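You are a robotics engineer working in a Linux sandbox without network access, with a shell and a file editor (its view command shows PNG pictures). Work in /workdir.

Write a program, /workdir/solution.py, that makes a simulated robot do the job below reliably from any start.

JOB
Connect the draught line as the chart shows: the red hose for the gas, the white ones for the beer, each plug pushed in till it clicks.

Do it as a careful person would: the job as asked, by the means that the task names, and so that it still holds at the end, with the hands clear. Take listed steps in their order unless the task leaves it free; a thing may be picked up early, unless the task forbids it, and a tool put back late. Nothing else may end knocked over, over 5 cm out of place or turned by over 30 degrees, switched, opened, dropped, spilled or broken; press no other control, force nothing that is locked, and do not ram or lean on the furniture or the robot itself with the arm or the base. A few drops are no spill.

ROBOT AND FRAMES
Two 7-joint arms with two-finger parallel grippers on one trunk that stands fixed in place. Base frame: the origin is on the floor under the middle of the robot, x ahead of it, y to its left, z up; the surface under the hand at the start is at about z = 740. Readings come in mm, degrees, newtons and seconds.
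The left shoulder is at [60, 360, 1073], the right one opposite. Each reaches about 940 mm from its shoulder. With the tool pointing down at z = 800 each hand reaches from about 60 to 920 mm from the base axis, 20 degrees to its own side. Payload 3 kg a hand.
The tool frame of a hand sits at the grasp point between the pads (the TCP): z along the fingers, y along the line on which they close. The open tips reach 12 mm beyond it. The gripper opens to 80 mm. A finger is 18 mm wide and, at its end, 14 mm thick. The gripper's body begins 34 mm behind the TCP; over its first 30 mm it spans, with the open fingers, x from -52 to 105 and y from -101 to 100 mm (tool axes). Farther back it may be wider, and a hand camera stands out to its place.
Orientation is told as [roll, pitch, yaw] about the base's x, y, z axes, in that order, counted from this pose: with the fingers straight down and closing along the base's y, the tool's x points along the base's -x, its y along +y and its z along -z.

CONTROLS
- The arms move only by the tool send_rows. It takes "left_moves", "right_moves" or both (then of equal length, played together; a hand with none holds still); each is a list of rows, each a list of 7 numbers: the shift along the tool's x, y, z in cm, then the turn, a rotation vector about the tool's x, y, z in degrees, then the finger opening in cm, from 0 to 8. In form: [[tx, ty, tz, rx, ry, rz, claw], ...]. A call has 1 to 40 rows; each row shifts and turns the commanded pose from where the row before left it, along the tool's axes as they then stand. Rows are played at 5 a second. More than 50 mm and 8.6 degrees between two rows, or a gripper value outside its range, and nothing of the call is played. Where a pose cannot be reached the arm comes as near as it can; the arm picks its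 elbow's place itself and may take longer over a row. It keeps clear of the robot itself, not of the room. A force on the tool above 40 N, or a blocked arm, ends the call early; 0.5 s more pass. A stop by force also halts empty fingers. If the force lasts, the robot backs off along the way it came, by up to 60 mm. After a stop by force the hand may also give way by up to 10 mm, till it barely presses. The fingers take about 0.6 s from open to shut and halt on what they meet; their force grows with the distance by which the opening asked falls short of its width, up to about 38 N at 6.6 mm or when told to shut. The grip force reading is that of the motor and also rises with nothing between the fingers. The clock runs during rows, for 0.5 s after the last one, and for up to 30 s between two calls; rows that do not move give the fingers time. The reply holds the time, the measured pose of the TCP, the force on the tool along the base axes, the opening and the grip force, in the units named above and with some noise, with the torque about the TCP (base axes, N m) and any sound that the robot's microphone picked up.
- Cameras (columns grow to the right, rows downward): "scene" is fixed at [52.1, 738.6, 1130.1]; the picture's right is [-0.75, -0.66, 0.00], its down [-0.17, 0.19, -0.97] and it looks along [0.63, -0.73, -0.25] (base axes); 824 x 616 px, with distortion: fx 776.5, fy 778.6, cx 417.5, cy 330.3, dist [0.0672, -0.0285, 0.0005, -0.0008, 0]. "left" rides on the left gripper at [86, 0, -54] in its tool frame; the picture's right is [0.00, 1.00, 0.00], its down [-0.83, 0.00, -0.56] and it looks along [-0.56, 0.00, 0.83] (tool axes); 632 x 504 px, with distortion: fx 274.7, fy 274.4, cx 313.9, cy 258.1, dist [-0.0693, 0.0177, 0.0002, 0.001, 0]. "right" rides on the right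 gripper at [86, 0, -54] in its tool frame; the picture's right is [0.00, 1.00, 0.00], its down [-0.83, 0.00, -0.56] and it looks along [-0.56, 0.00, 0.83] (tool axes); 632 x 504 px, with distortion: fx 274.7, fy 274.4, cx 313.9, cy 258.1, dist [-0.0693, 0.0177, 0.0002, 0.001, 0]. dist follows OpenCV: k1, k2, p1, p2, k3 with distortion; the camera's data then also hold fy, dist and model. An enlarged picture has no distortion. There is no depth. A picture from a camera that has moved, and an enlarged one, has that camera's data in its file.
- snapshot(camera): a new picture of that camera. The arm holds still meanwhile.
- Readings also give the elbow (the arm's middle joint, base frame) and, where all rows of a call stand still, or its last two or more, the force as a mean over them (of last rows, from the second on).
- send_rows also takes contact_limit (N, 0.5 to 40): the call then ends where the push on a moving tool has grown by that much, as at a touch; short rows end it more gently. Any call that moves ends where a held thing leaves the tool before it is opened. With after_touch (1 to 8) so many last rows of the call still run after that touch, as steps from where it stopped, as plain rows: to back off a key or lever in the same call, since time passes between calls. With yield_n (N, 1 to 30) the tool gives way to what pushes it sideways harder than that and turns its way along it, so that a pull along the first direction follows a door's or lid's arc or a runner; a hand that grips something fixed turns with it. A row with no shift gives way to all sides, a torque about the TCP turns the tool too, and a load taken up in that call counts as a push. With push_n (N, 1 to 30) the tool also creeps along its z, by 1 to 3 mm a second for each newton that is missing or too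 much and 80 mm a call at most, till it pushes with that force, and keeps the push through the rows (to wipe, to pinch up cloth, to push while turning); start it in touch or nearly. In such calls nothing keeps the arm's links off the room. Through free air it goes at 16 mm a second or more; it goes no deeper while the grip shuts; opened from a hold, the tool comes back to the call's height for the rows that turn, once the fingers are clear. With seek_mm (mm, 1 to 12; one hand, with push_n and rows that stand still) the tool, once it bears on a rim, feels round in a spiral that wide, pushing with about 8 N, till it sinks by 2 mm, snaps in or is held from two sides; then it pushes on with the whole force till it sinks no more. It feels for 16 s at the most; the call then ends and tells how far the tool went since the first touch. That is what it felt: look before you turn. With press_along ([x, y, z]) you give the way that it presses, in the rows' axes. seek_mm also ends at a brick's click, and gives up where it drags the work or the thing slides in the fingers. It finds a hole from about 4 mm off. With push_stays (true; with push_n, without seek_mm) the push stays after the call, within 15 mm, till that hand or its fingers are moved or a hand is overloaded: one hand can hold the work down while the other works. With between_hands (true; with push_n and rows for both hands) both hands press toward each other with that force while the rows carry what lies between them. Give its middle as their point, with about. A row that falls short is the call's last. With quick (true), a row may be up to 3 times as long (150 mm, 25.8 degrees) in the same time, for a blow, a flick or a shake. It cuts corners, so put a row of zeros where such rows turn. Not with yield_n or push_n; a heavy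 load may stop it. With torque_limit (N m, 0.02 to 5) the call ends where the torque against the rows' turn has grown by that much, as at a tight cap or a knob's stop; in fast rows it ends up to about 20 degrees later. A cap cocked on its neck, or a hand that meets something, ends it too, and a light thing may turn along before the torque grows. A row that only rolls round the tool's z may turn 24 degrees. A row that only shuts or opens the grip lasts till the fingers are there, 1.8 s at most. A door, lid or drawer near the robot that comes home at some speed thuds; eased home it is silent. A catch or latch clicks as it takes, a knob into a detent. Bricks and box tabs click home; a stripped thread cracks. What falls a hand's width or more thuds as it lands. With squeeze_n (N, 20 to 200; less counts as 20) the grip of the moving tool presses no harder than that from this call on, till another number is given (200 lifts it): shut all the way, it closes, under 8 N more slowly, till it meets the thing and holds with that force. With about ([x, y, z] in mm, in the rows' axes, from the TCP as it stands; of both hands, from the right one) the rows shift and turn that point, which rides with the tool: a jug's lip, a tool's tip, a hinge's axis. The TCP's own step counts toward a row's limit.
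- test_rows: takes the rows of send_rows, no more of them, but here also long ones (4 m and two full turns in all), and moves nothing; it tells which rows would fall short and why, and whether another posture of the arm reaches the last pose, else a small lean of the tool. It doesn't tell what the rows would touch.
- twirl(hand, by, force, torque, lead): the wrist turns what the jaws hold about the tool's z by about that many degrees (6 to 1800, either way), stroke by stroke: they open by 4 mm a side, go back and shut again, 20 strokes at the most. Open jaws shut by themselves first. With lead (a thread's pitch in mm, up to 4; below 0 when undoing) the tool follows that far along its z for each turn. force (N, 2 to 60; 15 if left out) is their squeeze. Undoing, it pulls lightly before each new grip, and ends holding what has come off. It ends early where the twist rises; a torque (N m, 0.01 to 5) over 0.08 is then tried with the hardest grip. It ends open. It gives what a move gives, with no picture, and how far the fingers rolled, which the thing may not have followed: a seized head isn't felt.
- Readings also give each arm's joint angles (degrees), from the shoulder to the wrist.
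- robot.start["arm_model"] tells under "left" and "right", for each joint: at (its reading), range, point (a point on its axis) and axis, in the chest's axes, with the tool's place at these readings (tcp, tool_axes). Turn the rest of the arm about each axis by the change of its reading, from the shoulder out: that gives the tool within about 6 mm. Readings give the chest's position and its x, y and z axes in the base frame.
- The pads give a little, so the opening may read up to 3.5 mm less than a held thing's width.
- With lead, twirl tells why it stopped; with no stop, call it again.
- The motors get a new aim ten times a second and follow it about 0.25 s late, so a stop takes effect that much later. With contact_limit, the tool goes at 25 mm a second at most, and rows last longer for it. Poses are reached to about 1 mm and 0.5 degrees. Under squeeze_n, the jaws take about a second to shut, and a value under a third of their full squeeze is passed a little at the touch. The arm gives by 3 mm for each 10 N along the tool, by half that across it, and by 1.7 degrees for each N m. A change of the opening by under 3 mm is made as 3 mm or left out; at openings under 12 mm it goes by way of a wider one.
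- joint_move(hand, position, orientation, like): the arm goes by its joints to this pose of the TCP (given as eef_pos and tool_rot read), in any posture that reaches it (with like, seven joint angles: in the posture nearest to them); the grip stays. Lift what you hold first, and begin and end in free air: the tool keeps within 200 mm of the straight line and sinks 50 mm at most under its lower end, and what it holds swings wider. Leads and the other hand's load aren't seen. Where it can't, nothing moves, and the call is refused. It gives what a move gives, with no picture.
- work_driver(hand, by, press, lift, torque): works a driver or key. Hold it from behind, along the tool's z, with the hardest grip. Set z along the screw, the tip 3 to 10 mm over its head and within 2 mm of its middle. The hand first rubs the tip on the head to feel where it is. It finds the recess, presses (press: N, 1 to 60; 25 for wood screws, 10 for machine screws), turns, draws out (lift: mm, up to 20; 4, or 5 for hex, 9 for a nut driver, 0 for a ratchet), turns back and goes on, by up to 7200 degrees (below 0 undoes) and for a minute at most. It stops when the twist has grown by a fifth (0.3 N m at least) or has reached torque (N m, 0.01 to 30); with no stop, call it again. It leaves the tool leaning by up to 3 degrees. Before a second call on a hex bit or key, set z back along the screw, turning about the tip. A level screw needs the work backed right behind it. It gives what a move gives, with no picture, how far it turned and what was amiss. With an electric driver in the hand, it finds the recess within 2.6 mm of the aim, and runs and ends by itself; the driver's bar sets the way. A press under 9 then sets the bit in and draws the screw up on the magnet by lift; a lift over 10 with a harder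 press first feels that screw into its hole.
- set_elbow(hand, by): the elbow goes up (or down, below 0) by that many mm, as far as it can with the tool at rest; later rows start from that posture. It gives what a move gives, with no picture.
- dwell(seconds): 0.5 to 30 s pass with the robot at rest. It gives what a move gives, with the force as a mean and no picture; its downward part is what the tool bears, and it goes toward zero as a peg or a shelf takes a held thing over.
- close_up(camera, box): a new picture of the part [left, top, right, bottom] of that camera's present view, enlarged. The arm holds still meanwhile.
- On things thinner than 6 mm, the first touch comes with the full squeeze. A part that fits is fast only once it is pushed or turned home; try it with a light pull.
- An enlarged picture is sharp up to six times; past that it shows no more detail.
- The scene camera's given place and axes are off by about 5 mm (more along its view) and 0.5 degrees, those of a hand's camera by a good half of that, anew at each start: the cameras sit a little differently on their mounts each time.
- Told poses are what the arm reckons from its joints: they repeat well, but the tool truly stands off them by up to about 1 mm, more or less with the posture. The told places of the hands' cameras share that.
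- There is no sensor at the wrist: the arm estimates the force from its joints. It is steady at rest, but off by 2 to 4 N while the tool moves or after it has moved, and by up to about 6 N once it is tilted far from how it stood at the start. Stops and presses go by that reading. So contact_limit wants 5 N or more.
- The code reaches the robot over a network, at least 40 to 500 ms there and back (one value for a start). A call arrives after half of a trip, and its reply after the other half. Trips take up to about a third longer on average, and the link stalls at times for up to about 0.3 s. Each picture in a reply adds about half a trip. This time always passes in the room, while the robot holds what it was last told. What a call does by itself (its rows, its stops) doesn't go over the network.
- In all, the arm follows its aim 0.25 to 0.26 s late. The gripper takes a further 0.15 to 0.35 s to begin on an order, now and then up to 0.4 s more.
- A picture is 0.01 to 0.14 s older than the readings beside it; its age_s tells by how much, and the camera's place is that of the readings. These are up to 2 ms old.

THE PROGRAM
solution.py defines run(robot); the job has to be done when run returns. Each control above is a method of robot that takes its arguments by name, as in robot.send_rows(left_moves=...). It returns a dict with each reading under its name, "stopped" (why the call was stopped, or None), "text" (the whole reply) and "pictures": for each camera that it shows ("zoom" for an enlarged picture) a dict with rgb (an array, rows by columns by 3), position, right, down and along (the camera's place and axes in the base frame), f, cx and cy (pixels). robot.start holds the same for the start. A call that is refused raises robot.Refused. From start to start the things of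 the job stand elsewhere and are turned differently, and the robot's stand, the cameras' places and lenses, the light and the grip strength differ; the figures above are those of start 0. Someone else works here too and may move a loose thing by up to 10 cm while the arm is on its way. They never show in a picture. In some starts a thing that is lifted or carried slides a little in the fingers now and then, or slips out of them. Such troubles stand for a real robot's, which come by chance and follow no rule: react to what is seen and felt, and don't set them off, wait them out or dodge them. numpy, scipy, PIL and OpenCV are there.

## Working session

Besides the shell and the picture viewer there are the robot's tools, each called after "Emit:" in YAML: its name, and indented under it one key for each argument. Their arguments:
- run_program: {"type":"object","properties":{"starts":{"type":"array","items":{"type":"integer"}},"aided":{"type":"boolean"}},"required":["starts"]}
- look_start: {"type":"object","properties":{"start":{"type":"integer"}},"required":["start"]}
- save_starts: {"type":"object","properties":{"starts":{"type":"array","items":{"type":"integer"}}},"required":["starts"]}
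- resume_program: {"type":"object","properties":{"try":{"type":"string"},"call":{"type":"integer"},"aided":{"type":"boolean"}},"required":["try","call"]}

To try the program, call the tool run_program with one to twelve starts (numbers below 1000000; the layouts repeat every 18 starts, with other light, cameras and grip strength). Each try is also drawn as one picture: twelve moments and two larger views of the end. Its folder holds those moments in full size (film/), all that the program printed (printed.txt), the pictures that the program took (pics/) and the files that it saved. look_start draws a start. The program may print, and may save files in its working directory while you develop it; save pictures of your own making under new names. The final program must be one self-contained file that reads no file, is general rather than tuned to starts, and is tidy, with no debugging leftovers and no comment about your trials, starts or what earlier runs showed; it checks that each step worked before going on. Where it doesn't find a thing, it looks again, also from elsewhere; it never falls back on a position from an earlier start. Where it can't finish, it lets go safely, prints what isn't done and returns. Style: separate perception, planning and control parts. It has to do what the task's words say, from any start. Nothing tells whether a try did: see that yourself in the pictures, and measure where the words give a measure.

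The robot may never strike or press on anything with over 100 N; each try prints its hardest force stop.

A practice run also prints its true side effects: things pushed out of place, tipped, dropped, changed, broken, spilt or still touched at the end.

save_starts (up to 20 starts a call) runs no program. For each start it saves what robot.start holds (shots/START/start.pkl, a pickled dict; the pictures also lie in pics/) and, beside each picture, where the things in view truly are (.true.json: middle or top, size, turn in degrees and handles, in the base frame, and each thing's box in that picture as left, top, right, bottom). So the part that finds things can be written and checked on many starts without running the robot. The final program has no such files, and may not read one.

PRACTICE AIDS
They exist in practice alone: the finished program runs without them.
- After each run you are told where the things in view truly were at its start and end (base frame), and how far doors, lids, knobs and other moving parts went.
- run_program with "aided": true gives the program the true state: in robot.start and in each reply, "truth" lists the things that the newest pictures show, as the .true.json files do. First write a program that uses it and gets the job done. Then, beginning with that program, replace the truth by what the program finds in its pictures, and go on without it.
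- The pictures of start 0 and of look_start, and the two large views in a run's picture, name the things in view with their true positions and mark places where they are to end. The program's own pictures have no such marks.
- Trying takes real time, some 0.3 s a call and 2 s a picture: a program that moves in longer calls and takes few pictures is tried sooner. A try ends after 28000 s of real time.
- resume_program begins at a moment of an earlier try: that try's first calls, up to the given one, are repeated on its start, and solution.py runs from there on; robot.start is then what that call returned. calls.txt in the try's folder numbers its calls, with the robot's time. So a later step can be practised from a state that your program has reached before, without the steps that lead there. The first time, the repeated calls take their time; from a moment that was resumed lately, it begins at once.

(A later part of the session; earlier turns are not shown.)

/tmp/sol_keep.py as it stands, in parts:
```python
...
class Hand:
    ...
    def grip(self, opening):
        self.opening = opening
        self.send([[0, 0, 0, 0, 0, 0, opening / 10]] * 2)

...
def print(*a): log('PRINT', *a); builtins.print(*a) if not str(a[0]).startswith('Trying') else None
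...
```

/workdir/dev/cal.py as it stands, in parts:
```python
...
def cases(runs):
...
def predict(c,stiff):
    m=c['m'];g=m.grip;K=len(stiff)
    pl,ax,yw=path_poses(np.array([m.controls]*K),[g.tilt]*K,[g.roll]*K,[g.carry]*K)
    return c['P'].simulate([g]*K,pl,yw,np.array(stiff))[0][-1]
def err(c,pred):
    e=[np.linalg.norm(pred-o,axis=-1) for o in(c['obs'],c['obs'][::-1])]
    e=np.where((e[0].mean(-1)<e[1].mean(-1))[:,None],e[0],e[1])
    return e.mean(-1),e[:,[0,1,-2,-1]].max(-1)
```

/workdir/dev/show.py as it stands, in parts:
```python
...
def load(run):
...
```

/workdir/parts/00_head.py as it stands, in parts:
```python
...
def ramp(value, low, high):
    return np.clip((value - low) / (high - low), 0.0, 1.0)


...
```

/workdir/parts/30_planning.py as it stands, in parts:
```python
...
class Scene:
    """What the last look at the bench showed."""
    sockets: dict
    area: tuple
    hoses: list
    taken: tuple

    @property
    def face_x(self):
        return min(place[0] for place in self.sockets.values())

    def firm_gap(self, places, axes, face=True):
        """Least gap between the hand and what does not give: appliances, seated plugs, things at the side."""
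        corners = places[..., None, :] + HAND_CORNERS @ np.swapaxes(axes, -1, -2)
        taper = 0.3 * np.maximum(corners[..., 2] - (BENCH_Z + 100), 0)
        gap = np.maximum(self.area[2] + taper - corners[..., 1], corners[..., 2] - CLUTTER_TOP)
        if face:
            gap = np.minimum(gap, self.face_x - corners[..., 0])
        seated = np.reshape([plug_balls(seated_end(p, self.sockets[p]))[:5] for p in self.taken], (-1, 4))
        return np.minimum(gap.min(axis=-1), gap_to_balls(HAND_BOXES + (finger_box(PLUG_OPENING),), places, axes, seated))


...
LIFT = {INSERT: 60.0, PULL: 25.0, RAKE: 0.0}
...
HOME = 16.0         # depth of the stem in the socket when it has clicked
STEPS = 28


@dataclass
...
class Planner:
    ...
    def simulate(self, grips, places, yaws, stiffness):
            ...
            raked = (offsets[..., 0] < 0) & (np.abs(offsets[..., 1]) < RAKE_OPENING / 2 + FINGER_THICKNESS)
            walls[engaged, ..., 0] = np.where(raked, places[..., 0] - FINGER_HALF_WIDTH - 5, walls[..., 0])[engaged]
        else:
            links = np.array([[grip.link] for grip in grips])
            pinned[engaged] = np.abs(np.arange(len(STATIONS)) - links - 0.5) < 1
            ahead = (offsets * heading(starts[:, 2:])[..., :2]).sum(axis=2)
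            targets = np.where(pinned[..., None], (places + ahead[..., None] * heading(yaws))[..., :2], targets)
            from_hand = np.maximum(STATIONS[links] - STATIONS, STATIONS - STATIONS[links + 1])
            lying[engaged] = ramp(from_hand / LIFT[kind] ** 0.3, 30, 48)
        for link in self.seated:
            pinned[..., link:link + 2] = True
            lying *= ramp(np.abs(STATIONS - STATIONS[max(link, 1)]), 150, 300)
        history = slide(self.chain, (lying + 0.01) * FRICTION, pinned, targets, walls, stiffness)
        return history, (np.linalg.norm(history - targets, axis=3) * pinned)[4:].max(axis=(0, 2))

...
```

```bash
cd /workdir && sed -n 300,580p parts/20_perception.py; cat dev/wrap.py dev/show.py dev/lib.py dev/sim.py dev/build.sh dev/t15.py
```

```text
    def best_yaws(pattern, spots, yaws):
        turns = [np.array([[np.sin(a), np.cos(a)], [np.cos(a), -np.sin(a)]]) for a in np.radians(yaws)]
        scores = np.array([sum(weight * sample(image, spots[:, None] + part @ turn).mean(axis=1)
                               for weight, image, part in pattern) for turn in turns])
        return scores.max(axis=0), yaws[scores.argmax(axis=0)]

    spots = np.argwhere(cv2.blur(own, (11, 11))[::2, ::2] > 0.55)[:, ::-1] * 2.0
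    scores, yaws = best_yaws(shape, spots, np.arange(0, 360, 7.5))
    taken = [bench.pixel(point) for end in seated for point in (end.centre, end.tail)]
    plugs = []
    for i in np.argsort(-scores):
        if scores[i] < 0.82 or len(plugs) == 8:
            break
        if all(np.linalg.norm(spots[i] - t) > 15 for t in taken):
            near = spots[i] + grid(range(-5, 6), range(-5, 6))
            fits, turns = best_yaws(edges, near, yaws[i] + np.arange(-10, 11, 2.0))
            plugs.append(End(bench.point(near[fits.argmax()], BENCH_Z + PLUG_RADIUS), wrap(turns[fits.argmax()]),
                             doubt=1.0 - float(ramp(scores[i], 0.85, 1.03))))
            taken += [spots[i], bench.pixel(plugs[-1].tail + 6 * heading(plugs[-1].yaw))]
    return plugs


def follow(shown, start, angle, goals, outside):
    """Beam search along a hose in the map.

    `goals` are (pixel, angle) at which it may end. Returns {goal index: [(cost, pixels)]};
    the index None stands for running off the mat.
    """
    step = 4.0
    turns = np.radians(np.arange(-21, 22, 3.5))
    place, angle, cost = start[None], np.array([angle]), np.zeros(1)
    history, arrivals = [], {}
    for n in range(1, int(1.2 * HOSE_LENGTH / step)):
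        parent = np.repeat(np.arange(len(place)), len(turns))
        turn = np.tile(turns, len(place))
        angle = angle[parent] + turn
        ahead = np.c_[np.cos(angle), np.sin(angle)]
        across = ahead[:, ::-1] * [-1, 1]
        place = place[parent] + step * ahead
        far_left, left, middle, right, far_right = (sample(shown, place + k * across) for k in (-5, -1.8, 0, 1.8, 5))
        cost = (cost[parent] + 3.0 * (1 - (left + middle + right) / 3) ** 2
                + 0.15 * np.minimum(far_left, far_right) + (4.0 if n > 2 else 1.0) * turn ** 2)
        order = np.argsort(cost)
        order = order[cost[order] < min(cost[order[0]] + 14, 45)]
        if not len(order):
            break
        cell = np.round(np.c_[place[order] / 1.3, angle[order] / 0.12]).astype(int) @ [1 << 24, 1 << 12, 1]
        order = order[np.sort(np.unique(cell, return_index=True)[1])]
        region = np.round(place[order] / 8).astype(int) @ [1 << 12, 1]
        by_region = np.argsort(region, kind="stable")
        rank = np.arange(len(order)) - np.searchsorted(region[by_region], region[by_region])
        order = order[np.sort(by_region[rank < 20])][:400]
        place, angle, cost = place[order], angle[order], cost[order]
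        history.append((place, parent[order]))
        for k, (goal, goal_angle) in enumerate(goals):
            total = cost + ((place - goal) ** 2).sum(axis=1) / 8 + 8 * (1 - np.cos(angle - goal_angle))
            i = total.argmin()
            if total[i] - cost[i] < 6:
                arrivals.setdefault(k, []).append((total[i], n, i))
        off = np.flatnonzero(outside(place))
        if len(off):
            arrivals.setdefault(None, []).append((cost[off[0]], n, off[0]))

    def path(n, i):
        pixels = []
        for places, parents in history[n - 1::-1]:
            pixels.append(places[i])
            i = parents[i]
        return np.array(pixels + [start])[::-1]
    return {k: [(c, path(n, i)) for c, n, i in found] for k, found in arrivals.items()}


def lift_trace(bench, pixels, first, last):
    """The trace in space: a loose hose lies on the bench, and a stiff one slopes down from a socket."""
    s = arc_lengths(pixels)
    z = np.full(len(s), BENCH_Z + HOSE_RADIUS)
    for end, distance in ((first, s), (last, s[-1] - s)):
        if end:
            reach = DROOP if end.port else 50.0
            rise = end.centre[2] - BENCH_Z - HOSE_RADIUS
            z = np.maximum(z, BENCH_Z + HOSE_RADIUS + rise * np.cos(np.pi / 2 * ramp(distance, 0, reach)) ** 2)
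    return bench.point(pixels, z)


def pairings(free, links):
    """Every way of choosing links among the ends `free` that uses no end twice."""
    if not free:
        yield ()
        return
    first, rest = free[0], free[1:]
    yield from pairings(rest, links)
    for other in (None,) + rest:
        if (first, other) in links:
            for more in pairings(tuple(k for k in rest if k != other), links):
                yield ((first, other),) + more


def trace_hoses(bench, colour, ends, area, known):
    """Join the ends into hoses that are smooth, of the right length and cover what is seen.

    `known` are the hoses of the last look: plugs that have not moved likely keep their mates.
    """
    front, right, _ = area
    shown = bench.evidence(colour)
    goals = []
    for end in ends:
        tail, centre = bench.pixel([end.tail, end.centre])
        goals.append((tail, np.arctan2(*(centre - tail)[::-1])))

    def outside(uv):
        return (uv[:, 0] < right - bench.origin[1] - 2) | (uv[:, 1] < front - bench.origin[0] - 2)

    def unmoved(end):
        return next((k for k, hose in enumerate(known) for old in hose.ends if old and hose.colour == colour
                     and np.linalg.norm(old.centre - end.centre) < 6 and abs(wrap(old.yaw - end.yaw)) < 20), None)

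    links = {}
    for i, (tail, angle) in enumerate(goals):
        for j, found in follow(shown, tail, angle + np.pi, goals, outside).items():
            if j == i:
                continue
            key = (i, j) if j is None or i < j else (j, i)
            for cost, pixels in found:
                points = lift_trace(bench, pixels, ends[i], None if j is None else ends[j])
                excess = arc_lengths(points)[-1] - HOSE_LENGTH
                if j is None:
                    cost += 14 + max(excess, 0) / 4 - 0.02 * len(pixels)
                else:
                    cost += min((excess / 9) ** 2, abs(excess) / 3, 12 if outside(pixels).sum() > 5 else np.inf)
                    if unmoved(ends[i]) is not None and unmoved(ends[j]) is not None:
                        cost += -4 if unmoved(ends[i]) == unmoved(ends[j]) else 4
                if cost < links.get(key, (np.inf,))[0]:
                    links[key] = (cost, pixels, points if key[0] == i else points[::-1])

    marks = np.argwhere(ndimage.binary_erosion(bench.maps[colour] > 0.6)[::2, ::2])[:, ::-1] * 2.0
    for end in ends:
        axis = bench.pixel(end.centre + np.outer(np.arange(-20, 31, 5), heading(end.yaw)))
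        marks = marks[cKDTree(axis).query(marks)[0] > 11]
    covers = {key: cKDTree(link[1]).query(marks)[0] < 4.5 for key, link in links.items()}

    def total(choice):
        used = {k for key in choice for k in key}
        times = np.sum([covers[key] for key in choice], axis=0)
        return (sum(links[key][0] for key in choice) - 0.12 * (times > 0).sum() + 0.03 * (times > 1).sum()
                + sum(25 * (1 - end.doubt) for k, end in enumerate(ends) if k not in used))

    count = sum(row[0] == colour for row in CHART)
    ranked = sorted(((total(c), c) for c in pairings(tuple(range(len(ends))), links)
                     if sum(1 if j is not None else 0.5 for _, j in c) <= count), key=lambda r: r[0])
    lowest, best = ranked[0]
    return [Hose(colour, (ends[i], None if j is None else ends[j]), links[i, j][2],
                 next(cost for cost, c in ranked if (i, j) not in c) - lowest) for i, j in best]


def centre_line(bench, hose):
    """Pixels along the middle of a hose and its plugs, 1 mm apart."""
    first, last = ([end.centre + PLUG_HALF * heading(end.yaw)] if end else [] for end in hose.ends)
    pixels = bench.pixel([*first, *hose.points, *last])
    return along_curve(pixels, np.arange(0, arc_lengths(pixels)[-1], 1.0))


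def roughness(bench, pixels):
    """How much the colour changes along a line; where hoses cross, the upper one is the smoother."""
    across = np.gradient(pixels, axis=0)[:, ::-1] * [1, -1]
    shades = [np.mean([sample(bench.image[..., c], pixels + k * across) for k in (-1, 0, 1)], axis=0) for c in range(3)]
    return np.abs(np.diff(np.log(np.add(shades, 0.1)))).sum()


def note_crossings(bench, hoses):
    """Find out what lies on top wherever a hose crosses another one or itself."""
    lines = {hose: centre_line(bench, hose) for hose in hoses}
    for first, second in itertools.combinations_with_replacement(hoses, 2):
        ours, theirs = lines[first], lines[second]
        if first is second:
            ours, theirs = ours[:len(ours) // 2 - 15], ours[len(ours) // 2 + 15:]
        if min(len(ours), len(theirs)) < 2:
            continue
        gaps = cKDTree(theirs).query(ours)[0]
        for (stretch,) in ndimage.find_objects(ndimage.label(gaps < 7)[0]):
            crossing = theirs[cKDTree(ours[stretch]).query(theirs)[0] < 7]
            if gaps[stretch].min() > 2 or min(len(ours[stretch]), len(crossing)) < 2:
                continue
            first_on_top = roughness(bench, ours[stretch]) < roughness(bench, crossing)
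            if first is not second:
                lower, upper = (second, first) if first_on_top else (first, second)
                lower.beneath.add(upper)
            elif first.ends[int(first_on_top)]:
                first.ends[int(first_on_top)].pinned = True


def find_strays(bench, hoses, area):
    """Points of hose or plug on the bench that belong to no trace."""
    seen = ndimage.binary_erosion(np.maximum(*bench.maps.values()) > 0.6)
    pixels = np.argwhere(seen[::3, ::3])[:, ::-1] * 3.0
    for hose in hoses:
        pixels = pixels[cKDTree(centre_line(bench, hose)).query(pixels)[0] > 18]
    points = bench.point(pixels, BENCH_Z + HOSE_RADIUS)
    front, right, left = area
    return points[(points[:, 0] > front + 5) & (points[:, 0] < bench.face_x - 8)
                  & (points[:, 1] > right + 5) & (points[:, 1] < left - 8)]


# --- From close by ---

def close_map(view, colour):
    """How white or how red each pixel of a close view is, on a scale on which shade is a mere offset."""
    image = np.log(cv2.GaussianBlur(view.rgb, (0, 0), 1.0).astype(np.float32) + 6)
    return image[..., 0] - image[..., 1:].max(axis=2) if colour == "red" else image.min(axis=2)


def stands_out(image, inside, outside):
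    """How clearly (0 to 1) the pixels `inside` stand out from those `outside`."""
    return np.tanh(np.maximum(sample(image, inside) - sample(image, outside), 0) / 0.22)


def find_stretch(view, colour, place, yaw):
    """How far to the left of `place` a stretch of hose with that yaw runs, and how clearly (0 to 1)."""
    image, shifts = close_map(view, colour), np.arange(-14, 14.1, 1.0)
    points = place + np.outer(np.linspace(-9, 9, 7), heading(yaw)) + shifts[:, None, None] * heading(yaw + 90)
    scores = np.min([stands_out(image, view.project(points + side * 1.5), view.project(points + side * 8))
                     for side in (heading(yaw + 90), heading(yaw - 90))], axis=0).mean(axis=1)
    best = np.argmax(ndimage.uniform_filter1d(scores, 3) - np.abs(shifts) / 100)
    return shifts[best], scores[best]


def plug_outline(view, centre, yaw, pitch):
    """Points on the outline of a lying plug's body in a view, and steps of 1 mm outward from them.

    The rear end is left out: it is in its own shade.
    """
    corner = np.radians(22.5 + 45.0 * np.arange(8))[:, None]
    ahead, left, up = Rotation.from_euler("ZY", [yaw, -pitch], degrees=True).as_matrix().T
    rim = PLUG_RADIUS / np.cos(np.pi / 8) * (np.cos(corner) * left + np.sin(corner) * up)
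    corners = view.project(centre + np.r_[rim + PLUG_HALF * ahead, rim - PLUG_HALF * ahead])
    first = cv2.convexHull(np.float32(corners), returnPoints=False)[:, 0]
    second = np.roll(first, -1)
    lit = (first < 8) | (second < 8)
    start, edge = corners[first[lit]], corners[second[lit]] - corners[first[lit]]
    length = np.linalg.norm(edge, axis=1)
    at = np.linspace(0, length.sum(), 90, endpoint=False)
    k = np.searchsorted(np.cumsum(length), at, side="right")
    direction = edge[k] / length[k, None]
    points = start[k] + (at - np.cumsum(length)[k] + length[k])[:, None] * direction
    return points, direction[:, ::-1] * [1, -1] * view.focal[0] / ((centre - view.position) @ view.axes[2])


def fit_plug(views, colour, guess, search):
    """Fit a plug's outline to close views, from a guess that is within `search` mm.

    Returns the plug and the weakest contrast (0 to 1) along its outline in a view.
    """
    maps = [close_map(view, colour) for view in views]
    in_space = len(views) > 1
    frame = np.array([heading(guess.yaw), heading(guess.yaw + 90), Z * in_space])

    def contrasts(p, widths):
        out = []
        for view, image in zip(views, maps):
            points, outward = plug_outline(view, guess.centre + p[:3] @ frame, guess.yaw + p[3], p[4] * in_space)
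            steps = np.multiply.outer(widths, outward)
            out.append(stands_out(image, points - steps, points + steps).mean())
        return np.array(out)

    def cost(p, widths):
        return 0.0005 * p[2] ** 2 + 0.0001 * p[4] ** 2 - contrasts(p, widths).mean()

    offsets = np.arange(-search, search + 0.1, 2.0)
    p = min((np.array([u, v, 0.0, 0.0, 0.0]) for u in offsets for v in offsets), key=lambda p: cost(p, (1.5, 3.0)))
    for widths, size in (((1.0, 2.0, 3.0), 2.0), ((0.4, 0.9), 0.6)):
        simplex = np.r_[[p], p + size * np.diag([1, 1, 0.5, 3, 2])]
        p = optimize.minimize(cost, p, args=(widths,), method="Nelder-Mead",
                              options=dict(initial_simplex=simplex, xatol=0.05, fatol=1e-4)).x
    return End(guess.centre + p[:3] @ frame, guess.yaw + p[3], pitch=p[4]), contrasts(p, (1.0, 2.0)).min()


# ===== dev wrapper =====
import pickle, time, traceback, builtins
np.set_printoptions(precision=1, suppress=True, linewidth=200)
LOG = open('log.txt', 'w'); REC = []
def log(*a): LOG.write(' '.join(map(str, a)) + '\n'); LOG.flush()
def print(*a): log('PRINT', *a); builtins.print(*a) if not str(a[0]).startswith('Trying') else None
_note = Hand.note
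def note(self, r):
    _note(self, r)
    extra = [l for l in r['text'].split('\n') if not l.startswith(('t:', 'left_', 'right_', 'chest', 'left joints', 'right joints'))]
    log('  ', r.get('t'), self.side[0], self.position, r[self.side + '_tool_rot'], 'F', r[self.side + '_force'], 'w', self.width, 'J', [int(a) for a in r[self.side + '_joint angles']], *extra)
Hand.note = note
_BM = BenchMap.__init__
def bm(self, tiles, *a):
    _BM(self, tiles, *a); REC.append(('bench', [(t.picture, t.tool_position, t.tool_axes) for t in tiles], a))
BenchMap.__init__ = bm
_survey = Job.survey
def survey(self, **k):
    _survey(self, **k); s = self.scene
    REC.append(('scene', dict(sockets=s.sockets, area=s.area, taken=s.taken, mount=self.hand.mount, plugged=list(self.clicked), hoses=[(h.colour, [e and vars(e) for e in h.ends], h.points, h.certainty) for h in s.hoses])))
    log('SCENE', s.taken, [(h.colour[0], h.ports, int(arc_lengths(h.points)[-1]), int(h.certainty), h.ends[1] is not None) for h in s.hoses])
Job.survey = survey
_co = Job.carry_out
def co(self, m):
    g = m.grip; rec = dict(hose=[h is m.hose for h in self.scene.hoses].index(True), grip=vars(g), controls=m.controls, cost=m.cost, outcome=m.outcome, ok=False)
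    REC.append(('move', rec)); log('MOVE', g.kind, m.hose.colour, g.side, g.port, 'link', g.link, g.start, 'cost %.2f %.2f' % (m.cost, g.cost), m.controls[3])
    _co(self, m); rec['ok'] = True
Job.carry_out = co
_fp = fit_plug
def fit_plug(views, colour, guess, search):
    p, q = _fp(views, colour, guess, search); REC.append(('fit', [(v.picture, v.tool_position, v.tool_axes) for v in views[-1:]], colour, vars(guess), vars(p), q)); log('   FIT', p.centre, round(p.yaw, 1), 'from', guess.centre, round(guess.yaw, 1), 'q %.2f' % q); return p, q
_fs = find_stretch
def find_stretch(view, colour, place, yaw):
    r = _fs(view, colour, place, yaw); log('   STRETCH', place, r); REC.append(('stretch', (view.picture, view.tool_position, view.tool_axes), colour, place, yaw)); return r
_ir = Hand.in_reach
def ir(self, *p):
    r = _ir(self, *p); log('   TEST', len(p), r); return r
Hand.in_reach = ir
MOST_MOVES = 24
_run = run
def run(robot):
    t0 = time.process_time()
    try: _run(robot)
    except Exception: log(traceback.format_exc()); builtins.print(traceback.format_exc()[-600:])
    pickle.dump(dict(start={k: v for k, v in robot.start.items() if k != 'pictures'}, rec=REC), open('rec.pkl', 'wb'))
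    builtins.print(''.join(dict(insert='I',pull='p',rake='r')[r[1]['grip']['kind']] + ('' if r[1]['ok'] else '!') for r in REC if r[0] == 'move'), 'cpu', int(time.process_time() - t0))
exec(open('/workdir/dev/lib.py').read())
def load(run):
    D=pickle.load(open(run+'/rec.pkl','rb'));out=[]
    for r in D['rec']:
        if r[0]=='bench': out.append(dict(tiles=r[1],args=r[2],move=None))
        if r[0]=='scene':
            s=r[1];o=out[-1];o['raw']=s
            o['scene']=Scene(s['sockets'],s['area'],[Hose(c,tuple(e and End(**e) for e in E),p,ce) for c,E,p,ce in s['hoses']],s['taken'])
        if r[0]=='move':
            m=r[1];o=out[-1];o['move']=Move(o['scene'].hoses[m['hose']],Grip(**m['grip']),m['controls'],m['cost'],m['outcome']);o['ok']=m['ok']
    return D['start'],[o for o in out if 'scene' in o]
def bench_of(o): return BenchMap([View(*t,o['raw']['mount']) for t in o['tiles']],*o['args'])
if __name__=='__main__':
    st,O=load(sys.argv[1]);ims=[]
    a,z=(int(sys.argv[2]),int(sys.argv[3])) if len(sys.argv)>2 else (0,99)
    for k,o in list(enumerate(O))[a:z]:
        b=bench_of(o);s=o['scene'];im=draw(b,s.hoses,[e for h in s.hoses for e in h.ends if e],s.area)
        im=im.copy()
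        if o['move']:
            im[:60]=0;draw_move(b,im,o['move']);im[40:70]=im[5:35]
        cv2.putText(im,'%d %s'%(k,'' if o.get('ok',True) else 'FAILED'),(640,62),0,.7,(0,255,255),2)
        ims.append(im[40:])
    n=len(ims);mont(ims,'view/m.png',2 if n<=6 else 3,scale=1 if n<=6 else .8)
import glob,pickle,sys,time,json,os
sys.path.insert(0,'/workdir/dev')
for _f in sorted(glob.glob('/workdir/parts/*.py')): exec(compile(open(_f).read(),_f,'exec'))
from mont import mont
np.set_printoptions(precision=1,suppress=True,linewidth=200)
SH={0:(0,0),1:(-50,-50),2:(0,50),3:(50,50),4:(0,-50),5:(100,100),6:(-50,50),7:(50,100),8:(50,-50),9:(100,0),10:(100,50),11:(100,-50),12:(50,50),13:(100,-50),14:(100,100),15:(100,50),16:(100,0),17:(-50,0)}
def draw(b,hoses,ends=(),area=None):
    im=np.clip(b.image[:,:,::-1]*85,0,255).astype(np.uint8).copy()
    cols=[(0,160,0),(255,60,0),(200,0,200),(0,200,255),(255,255,0),(0,100,255),(100,100,255)]
    for h,c in zip(hoses,cols):
        cv2.polylines(im,[np.int32(b.pixel(h.points).round())],False,c,1)
        u=b.pixel(h.points[len(h.points)//2]).astype(int)
        cv2.putText(im,'%d/%d'%(arc_lengths(h.points)[-1],h.certainty),(int(u[0])+4,int(u[1])-4),0,.45,(0,255,255))
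    for e in ends:
        a,t=b.pixel([e.centre,e.centre+PLUG_TIP*heading(e.yaw)]).round().astype(int).tolist()
        cv2.line(im,a,t,(0,255,0),1);cv2.circle(im,a,3,(0,0,0) if e.doubt<.3 else (0,0,255),-1)
    if area:
        f,r,l=area;p=b.pixel([[b.face_x,r,745],[f,r,745],[f,l,745],[b.face_x,l,745]]);cv2.polylines(im,[np.int32(p)],False,(0,255,0))
    return im
def draw_move(b,im,m):
    px=lambda P:np.int32(b.pixel(np.c_[P[:,:2],np.full(len(P),745.)]).round())
    g=m.grip;pl,ax,yw=path_poses(m.controls,g.tilt,g.roll,LIFT[g.kind])
    cv2.polylines(im,[px(np.r_[[g.start[:2]],pl[:,:2]])],False,(0,255,255) if g.port else (255,255,0),1)
    for p,y in list(zip(pl,yw))[3::7]+[(np.r_[g.start[:2],0],g.start[2])]:
        q=px(np.array([p,p+16*heading(y)]));cv2.arrowedLine(im,q[0].tolist(),q[1].tolist(),(0,255,255),1,tipLength=.4)
    cv2.polylines(im,[px(m.outcome)],False,(255,120,255),2)
    cv2.putText(im,'%s %s %.2f (%.2f)'%(g.side,g.port or g.kind,m.cost,g.cost),(10,25),0,.6,(0,255,0),2)
    return im
# closed loop of the planner on its own model, from the true plug places of the saved starts
exec(open('/workdir/dev/lib.py').read())
SOCK=dict(zip(("CO2 OUT","KEG GAS","KEG BEER","COOLER IN","COOLER OUT","FILTER IN","FILTER OUT","TAP IN"),(300,199,151,37,-27,-126,-174,-270)))
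def hose_from(colour,ch,ports,sockets):
    ends=[]
    for k,(tip,tail) in enumerate(((ch[0],ch[1]),(ch[-1],ch[-2]))):
        yaw=yaw_of(tip-tail)
        ends.append(seated_end(ports[k],sockets[ports[k]]) if ports[k] else End(np.r_[tip-PLUG_TIP*heading(yaw)[:2],748.3],yaw))
    P=along_curve(ch[1:-1],np.linspace(0,438,100));s=arc_lengths(P);z=np.full(100,743.)
    for e,d in zip(ends,(s,s[-1]-s)):
        if e.port: z=np.maximum(z,743+49*np.cos(np.pi/2*ramp(d,0,DROOP))**2)
    return Hose(colour,tuple(ends),np.c_[P,z],50.)
def u_chain(mid,yaw):
    s=STATIONS-STATIONS[-1]/2;r=28;a=np.clip(s/r,-np.pi/2,np.pi/2);rest=np.maximum(np.abs(s)-r*np.pi/2,0)
    P=np.c_[-r*np.cos(a)+rest,r*np.sin(a)];P[:,0]-=P[0,0]-PLUG_TIP
    return mid+P[:,:1]*heading(yaw)[:2]+P[:,1:]*heading(yaw+90)[:2]
def layout(seed):
    R=np.random.default_rng(seed);dx,dy=SH[seed%18];off=np.array([dx,dy])
    S={p:np.array([690.+dx,y+dy,792.5]) for p,y in SOCK.items()};H=[]
    for col,x,y,yaw in(('red',598,110,-90),('white',482,110,-90),('white',603,-60,90),('white',484,-60,90)):
        while True:
            ch=u_chain(np.array([x+R.uniform(-32,35),y+R.uniform(-65,65)]),yaw+R.uniform(-30,30))
            if ch[:,0].max()<682 and ch[:,0].min()>402 and ch[:,1].min()>-335 and ch[:,1].max()<372 and all(cKDTree(chain_of(h)[[0,1,-2,-1]]-off).query(ch[[0,1,-2,-1]])[0].min()>25 for h in H): break
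        H.append(hose_from(col,ch+off,(None,None),S))
    return Scene(S,(402+dx,-325+dy,377+dy),H,())
def picture(sc,m,k):
    fx=sc.face_x;y0=sc.sockets['COOLER IN'][1]
    im=np.full((185,380,3),40,np.uint8);px=lambda P:np.int32(np.c_[200-(P[:,1]-y0)/2,20+(fx-P[:,0])/2])
    cv2.polylines(im,[px(np.array([[fx,sc.area[1]],[sc.area[0],sc.area[1]],[sc.area[0],sc.area[2]],[fx,sc.area[2]]]))],True,(90,90,90))
    for h in sc.hoses:
        c=chain_of(h);col=(60,60,255) if h.colour=='red' else (230,230,230);cv2.polylines(im,[px(c)],False,col,1)
        for a,b in((c[0],c[1]),(c[-1],c[-2])): cv2.polylines(im,[px(np.array([a+(b-a)*.35,a+(b-a)*.75]))],False,col,5)
    if m:
        g=m.grip;cv2.polylines(im,[px(path_poses(m.controls,0,0,0)[0])],False,(0,255,255),1);cv2.circle(im,px(g.start[None])[0].tolist(),3,(0,255,255),-1);cv2.polylines(im,[px(m.outcome)],False,(255,100,255),1)
        cv2.putText(im,'%s %s %s %.1f(%.1f)'%(k,g.side[0],g.port or g.kind,m.cost,g.cost),(3,180),0,.45,(255,255,0))
    return im
def play(seed):
    st=pickle.load(open('/workdir/shots/0/start.pkl','rb'));arms={s:Arm(st,s) for s in('left','right')}
    sc=layout(seed);R=np.random.default_rng(seed);spent=Counter();ims=[];out='';t=time.time()
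    for k in range(24):
        m=choose_move(sc,arms,[],spent,R);ims.append(picture(sc,m,k))
        if not m: break
        g=m.grip;spent.update(m.ports);out+=dict(insert='I',pull='p',rake='r')[g.kind]
        P=Planner(sc,m.hose,[],arms,[],R);pl,ax,yw=path_poses(m.controls[None],[g.tilt],[g.roll],LIFT[g.kind])
        ch=P.simulate([g],pl,yw,STIFFNESS*np.exp(R.normal(0,.3)))[0][-1,0]
        ports=[e.port for e in m.hose.ends];taken=sc.taken
        if g.port: ports[g.link>0]=g.port;taken+=(g.port,);spent.clear()
        sc=Scene(sc.sockets,sc.area,[hose_from(h.colour,ch,ports,sc.sockets) if h is m.hose else h for h in sc.hoses],taken)
    print(seed,out,len(sc.taken),int(time.time()-t),flush=True);return ims
if __name__=='__main__':
    ims=[i for s in sys.argv[1:] for i in play(int(s))]
    mont(ims[:28],'view/m.png',4)
cd /workdir; cat parts/*.py > solution.py; for f in "$@"; do cat dev/$f.py >> solution.py; done; python3 -c "import ast;ast.parse(open('solution.py').read())"
exec(open('/workdir/dev/lib.py').read())
ims=[]
for s in range(18):
    st=pickle.load(open('shots/%d/start.pkl'%s,'rb'));dx,dy=SH[s]
    tot=0;w=1e-6
    for side in('left','right'):
        p=st['pictures'][side];v=View(p,np.array(p['position'],float),np.eye(3),np.zeros(6))
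        im=v.rectify(np.array([720+dx,400+dy,745.]),-1.5*Y,-1.5*X,(500,225))
        sh=ndimage.distance_transform_edt(im.any(axis=2))[...,None]**4
        tot=tot+sh*im;w=w+sh
    im=np.clip(tot/w*1.3,0,255).astype(np.uint8)[:,:,::-1].copy()
    cv2.putText(im,str(s),(5,22),0,.8,(0,255,255),2);ims.append(im)
mont(ims,'view/m.png',3)
```

```bash
cd /workdir && export OMP_NUM_THREADS=1 && python3 dev/t15.py && ls runs && ls start0 start0/pics
```

```text
002_start0
003_start0
004_start0
005_start0
006_start0
007_start1
007_start2
007_start3
008_start10
008_start11
008_start14
008_start17
008_start6
008_start7
009_start0
010_start0
010_start11
010_start6
010_start7
011_start0
011_start11
011_start6
011_start7
012_start6
013_start6
014_start6
015_start6
016_start6
start0:
pics

start0/pics:
000_left.json
000_left.png
000_right.json
000_right.png
000_scene.json
000_scene.png
```

View /workdir/view/m.png

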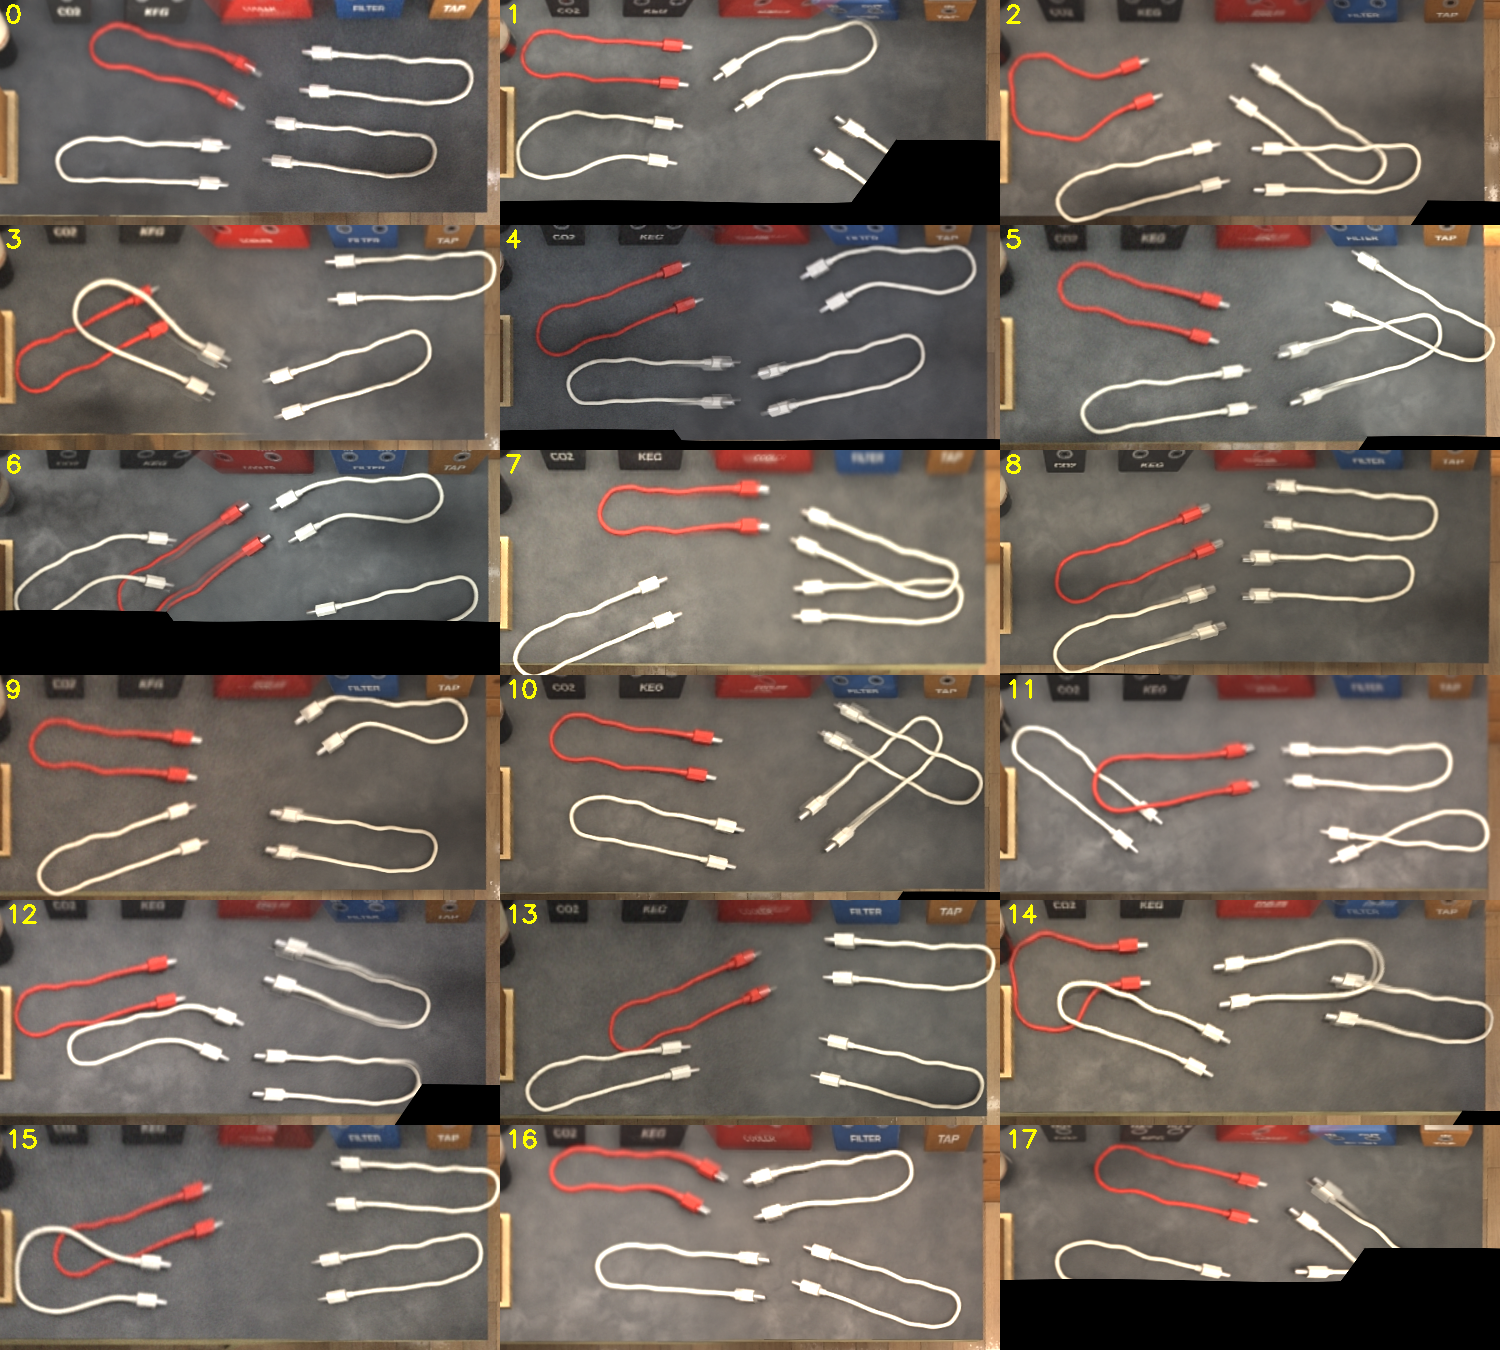

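View /workdir/start0/pics/000_scene.png

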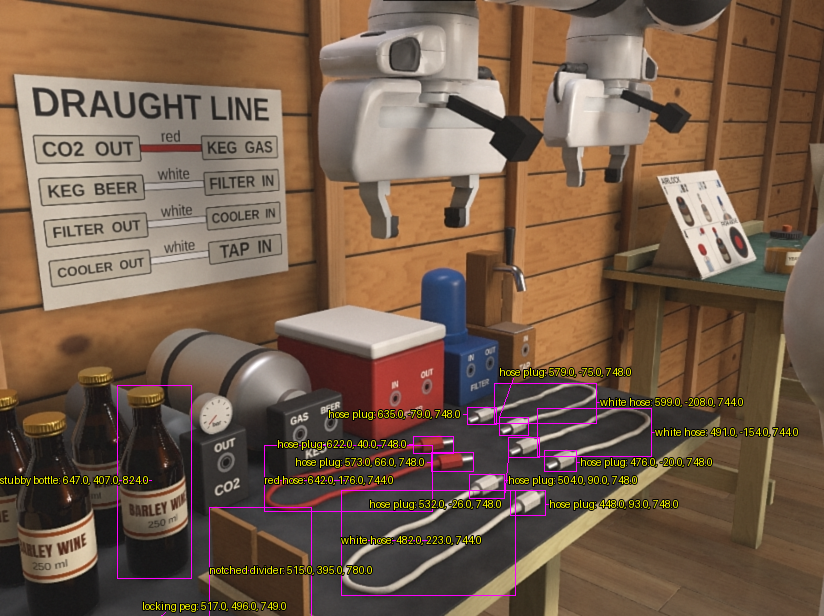

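```bash
cd /workdir && cat dev/cal.py; for r in runs/011_start*; do echo $r; grep -c MOVE $r/log.txt; done; ls runs/010_start0 runs/009_start0 | head -20
```

```text
__name__='x';exec(open('/workdir/dev/show.py').read())
def cases(runs):
    out=[]
    for run in runs:
        st,O=load(run);arms={s:Arm(st,s) for s in('left','right')}
        for k,(o,n) in enumerate(zip(O,O[1:])):
            m=o['move']
            if not m or not o['ok'] or None in m.hose.ends: continue
            g=m.grip
            same=[h for h in n['scene'].hoses if h.colour==m.hose.colour and None not in h.ends and max(e.doubt for e in h.ends)<.5]
            want=set(m.hose.ports)|({g.port} if g.port else set())
            same=[h for h in same if set(h.ports)==want]
            oth=[chain_of(h) for h in o['scene'].hoses if h is not m.hose and h.colour==m.hose.colour and set(h.ports)==want]
            if not same: continue
            dist=lambda a,b:min(np.abs(a-b).mean(),np.abs(a-b[::-1]).mean())
            h=max(same,key=lambda h:min([dist(chain_of(h),c) for c in oth]+[999]))
            if len(same)<=len(oth): continue
            out.append(dict(name=run[5:]+':%d'%k,P=Planner(o['scene'],m.hose,[],arms,[],None),m=m,obs=chain_of(h),o=o,n=n,second=len(want)==2))
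    return out
def predict(c,stiff):
    m=c['m'];g=m.grip;K=len(stiff)
    pl,ax,yw=path_poses(np.array([m.controls]*K),[g.tilt]*K,[g.roll]*K,[g.carry]*K)
    return c['P'].simulate([g]*K,pl,yw,np.array(stiff))[0][-1]
def err(c,pred):
    e=[np.linalg.norm(pred-o,axis=-1) for o in(c['obs'],c['obs'][::-1])]
    e=np.where((e[0].mean(-1)<e[1].mean(-1))[:,None],e[0],e[1])
    return e.mean(-1),e[:,[0,1,-2,-1]].max(-1)
runs/011_start0
9
runs/011_start11
24
runs/011_start6
7
runs/011_start7
9
runs/009_start0:
calls.txt
film
film.png
log.txt
pics
printed.txt
rec.pkl
solution.py

runs/010_start0:
calls.txt
film
film.png
log.txt
pics
printed.txt
rec.pkl
solution.py
```

```bash
cd /workdir && python3 - <<'EOF'
import re
p='parts/30_planning.py';s=open(p).read()
def sub(a,b,n=1):
    global s
    assert s.count(a)>=1,a
    s=s.replace(a,b)
sub('''    hoses: list
    taken: tuple
''','''    hoses: list
    taken: tuple
    strays: np.ndarray
''')
sub('''            lying[engaged] = ramp(from_hand / LIFT[kind] ** 0.3, 30, 48)''','''            lying[engaged] = ramp(from_hand / LIFT[kind] ** 0.3, *HELD_RAMP)''')
sub('''max(link, 1)]), 150, 300)''','''max(link, 1)]), *SEAT_RAMP)''')
sub('''STEPS = 28
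''','''STEPS = 28
HELD_RAMP, SEAT_RAMP = (30, 48), (150, 300)
''')
open(p,'w').write(s)
p='dev/show.py';s=open(p).read()
sub("""for c,E,p,ce in s['hoses']],s['taken'])""","""for c,E,p,ce in s['hoses']],s['taken'],s.get('strays',np.zeros((0,3))))
            for h,b in zip(o['scene'].hoses,s.get('beneath',())): h.beneath={o['scene'].hoses[i] for i in b}""")
sub("""        if r[0]=='move':
            m=r[1];""","""        if r[0]=='move' and 'kind' in r[1]['grip']:
            m=r[1];""")
open(p,'w').write(s)
p='dev/cal.py';s=open(p).read()
sub("[g.carry]*K","LIFT[g.kind]")
open(p,'w').write(s)
EOF
cat > dev/t21.py <<'EOF'
exec(open('/workdir/dev/cal.py').read())
C=[c for c in cases(sorted(glob.glob('runs/011_*'))) if not c['second']]
print(len(C))
ST=np.array([170,200,235,270,310.])**3
for c in C:
    m,p=err(c,predict(c,ST));print(c['name'],c['m'].grip.kind,c['m'].grip.link,len(c['m'].hose.ports),m.astype(int),p.astype(int))
for HELD_RAMP in((20,35),(30,48),(40,60),(50,70),(45,85)):
  for SEAT_RAMP in((150,300),(210,290)):
    E=np.array([err(c,predict(c,ST))[1] for c in C]);print(HELD_RAMP,SEAT_RAMP,np.median(E,0),np.minimum(E,80).mean(0))
EOF
export OMP_NUM_THREADS=1; python3 dev/t21.py; python3 - <<'EOF'
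import pickle
D=pickle.load(open('/workdir/runs/010_start0/rec.pkl','rb'))
print([r[1]['grip'] for r in D['rec'] if r[0]=='move'][:1])
EOF
```

```text
21
011_start0:0 insert 21 0 [18 15 16 16 16] [105  57  44  41  56]
011_start0:2 pull 0 0 [40  7 14 25 32] [34  7 12 19 24]
011_start0:3 insert 0 0 [46 47 30 15 23] [ 72  71  40  39 105]
011_start0:5 insert 21 0 [ 9  5 14 27 34] [ 10   8  36  79 146]
011_start0:7 insert 21 0 [46 31  9 23 48] [ 66  42  14  71 148]
011_start11:0 insert 0 0 [39 37 36 34 30] [56 42 38 34 32]
011_start11:3 pull 21 0 [33  5 32 46 54] [34  9 34 47 54]
011_start11:4 insert 21 0 [13  9  7 11 20] [  7  11  18  48 112]
011_start11:6 pull 8 0 [37 25 23 22 18] [101  94  81  67  77]
011_start11:7 pull 4 0 [ 5  7 10 11 13] [ 7  7  9 12 29]
011_start11:8 insert 21 0 [50 37 19 12 19] [171 144  83  14  54]
011_start11:21 pull 18 0 [19 21 24 26 26] [81 80 75 68 60]
011_start11:22 pull 1 0 [ 4  3  4  7 13] [10  9  8 13 17]
011_start6:0 pull 21 0 [19 19 23 28 32] [17 19 26 31 35]
011_start6:1 insert 0 0 [28 22  5 14 22] [42 34  6 31 85]
011_start6:5 insert 21 0 [15 11  4 17 43] [ 22  14  15  53 130]
011_start7:0 pull 14 0 [6 6 7 8 9] [16 13 13 13 18]
011_start7:1 insert 0 0 [9 7 7 6 6] [13  9  9  5 15]
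011_start7:2 pull 21 1 [4 4 4 4 5] [ 3  3  3  6 17]
011_start7:4 pull 0 0 [7 4 3 4 7] [11  3  3  6 10]
011_start7:6 insert 21 0 [44 40 30 15 22] [ 69  61  43  32 103]
(20, 35) (150, 300) [35.1 13.8 18.4 32.6 54.5] [39.4 31.9 29.4 35.2 50.7]
(20, 35) (210, 290) [35.1 13.8 18.4 32.6 54.5] [39.4 31.9 29.4 35.2 50.7]
(30, 48) (150, 300) [34.3 14.1 18.7 32.7 54.9] [38.9 31.8 29.3 35.3 50.7]
(30, 48) (210, 290) [34.3 14.1 18.7 32.7 54.9] [38.9 31.8 29.3 35.3 50.7]
(40, 60) (150, 300) [32.5 14.7 19.  32.7 55.2] [38.6 31.6 29.1 35.5 50.9]
(40, 60) (210, 290) [32.5 14.7 19.  32.7 55.2] [38.6 31.6 29.1 35.5 50.9]
(50, 70) (150, 300) [29.5 15.7 19.2 32.7 55. ] [38.2 31.5 28.9 36.1 51. ]
(50, 70) (210, 290) [29.5 15.7 19.2 32.7 55. ] [38.2 31.5 28.9 36.1 51. ]
(45, 85) (150, 300) [27.5 16.2 20.7 33.  55.2] [37.7 31.5 29.2 36.8 51.2]
(45, 85) (210, 290) [27.5 16.2 20.7 33.  55.2] [37.7 31.5 29.2 36.8 51.2]
[{'side': 'right', 'link': 21, 'ahead': (np.float64(24.0), np.float64(-29.0)), 'start': array([575.60940931,  68.23770332,  63.5       ]), 'opening': np.float64(26.0), 'tilt': 0.0, 'port': None, 'roll': 0.0, 'cost': np.float64(1.0)}]
```

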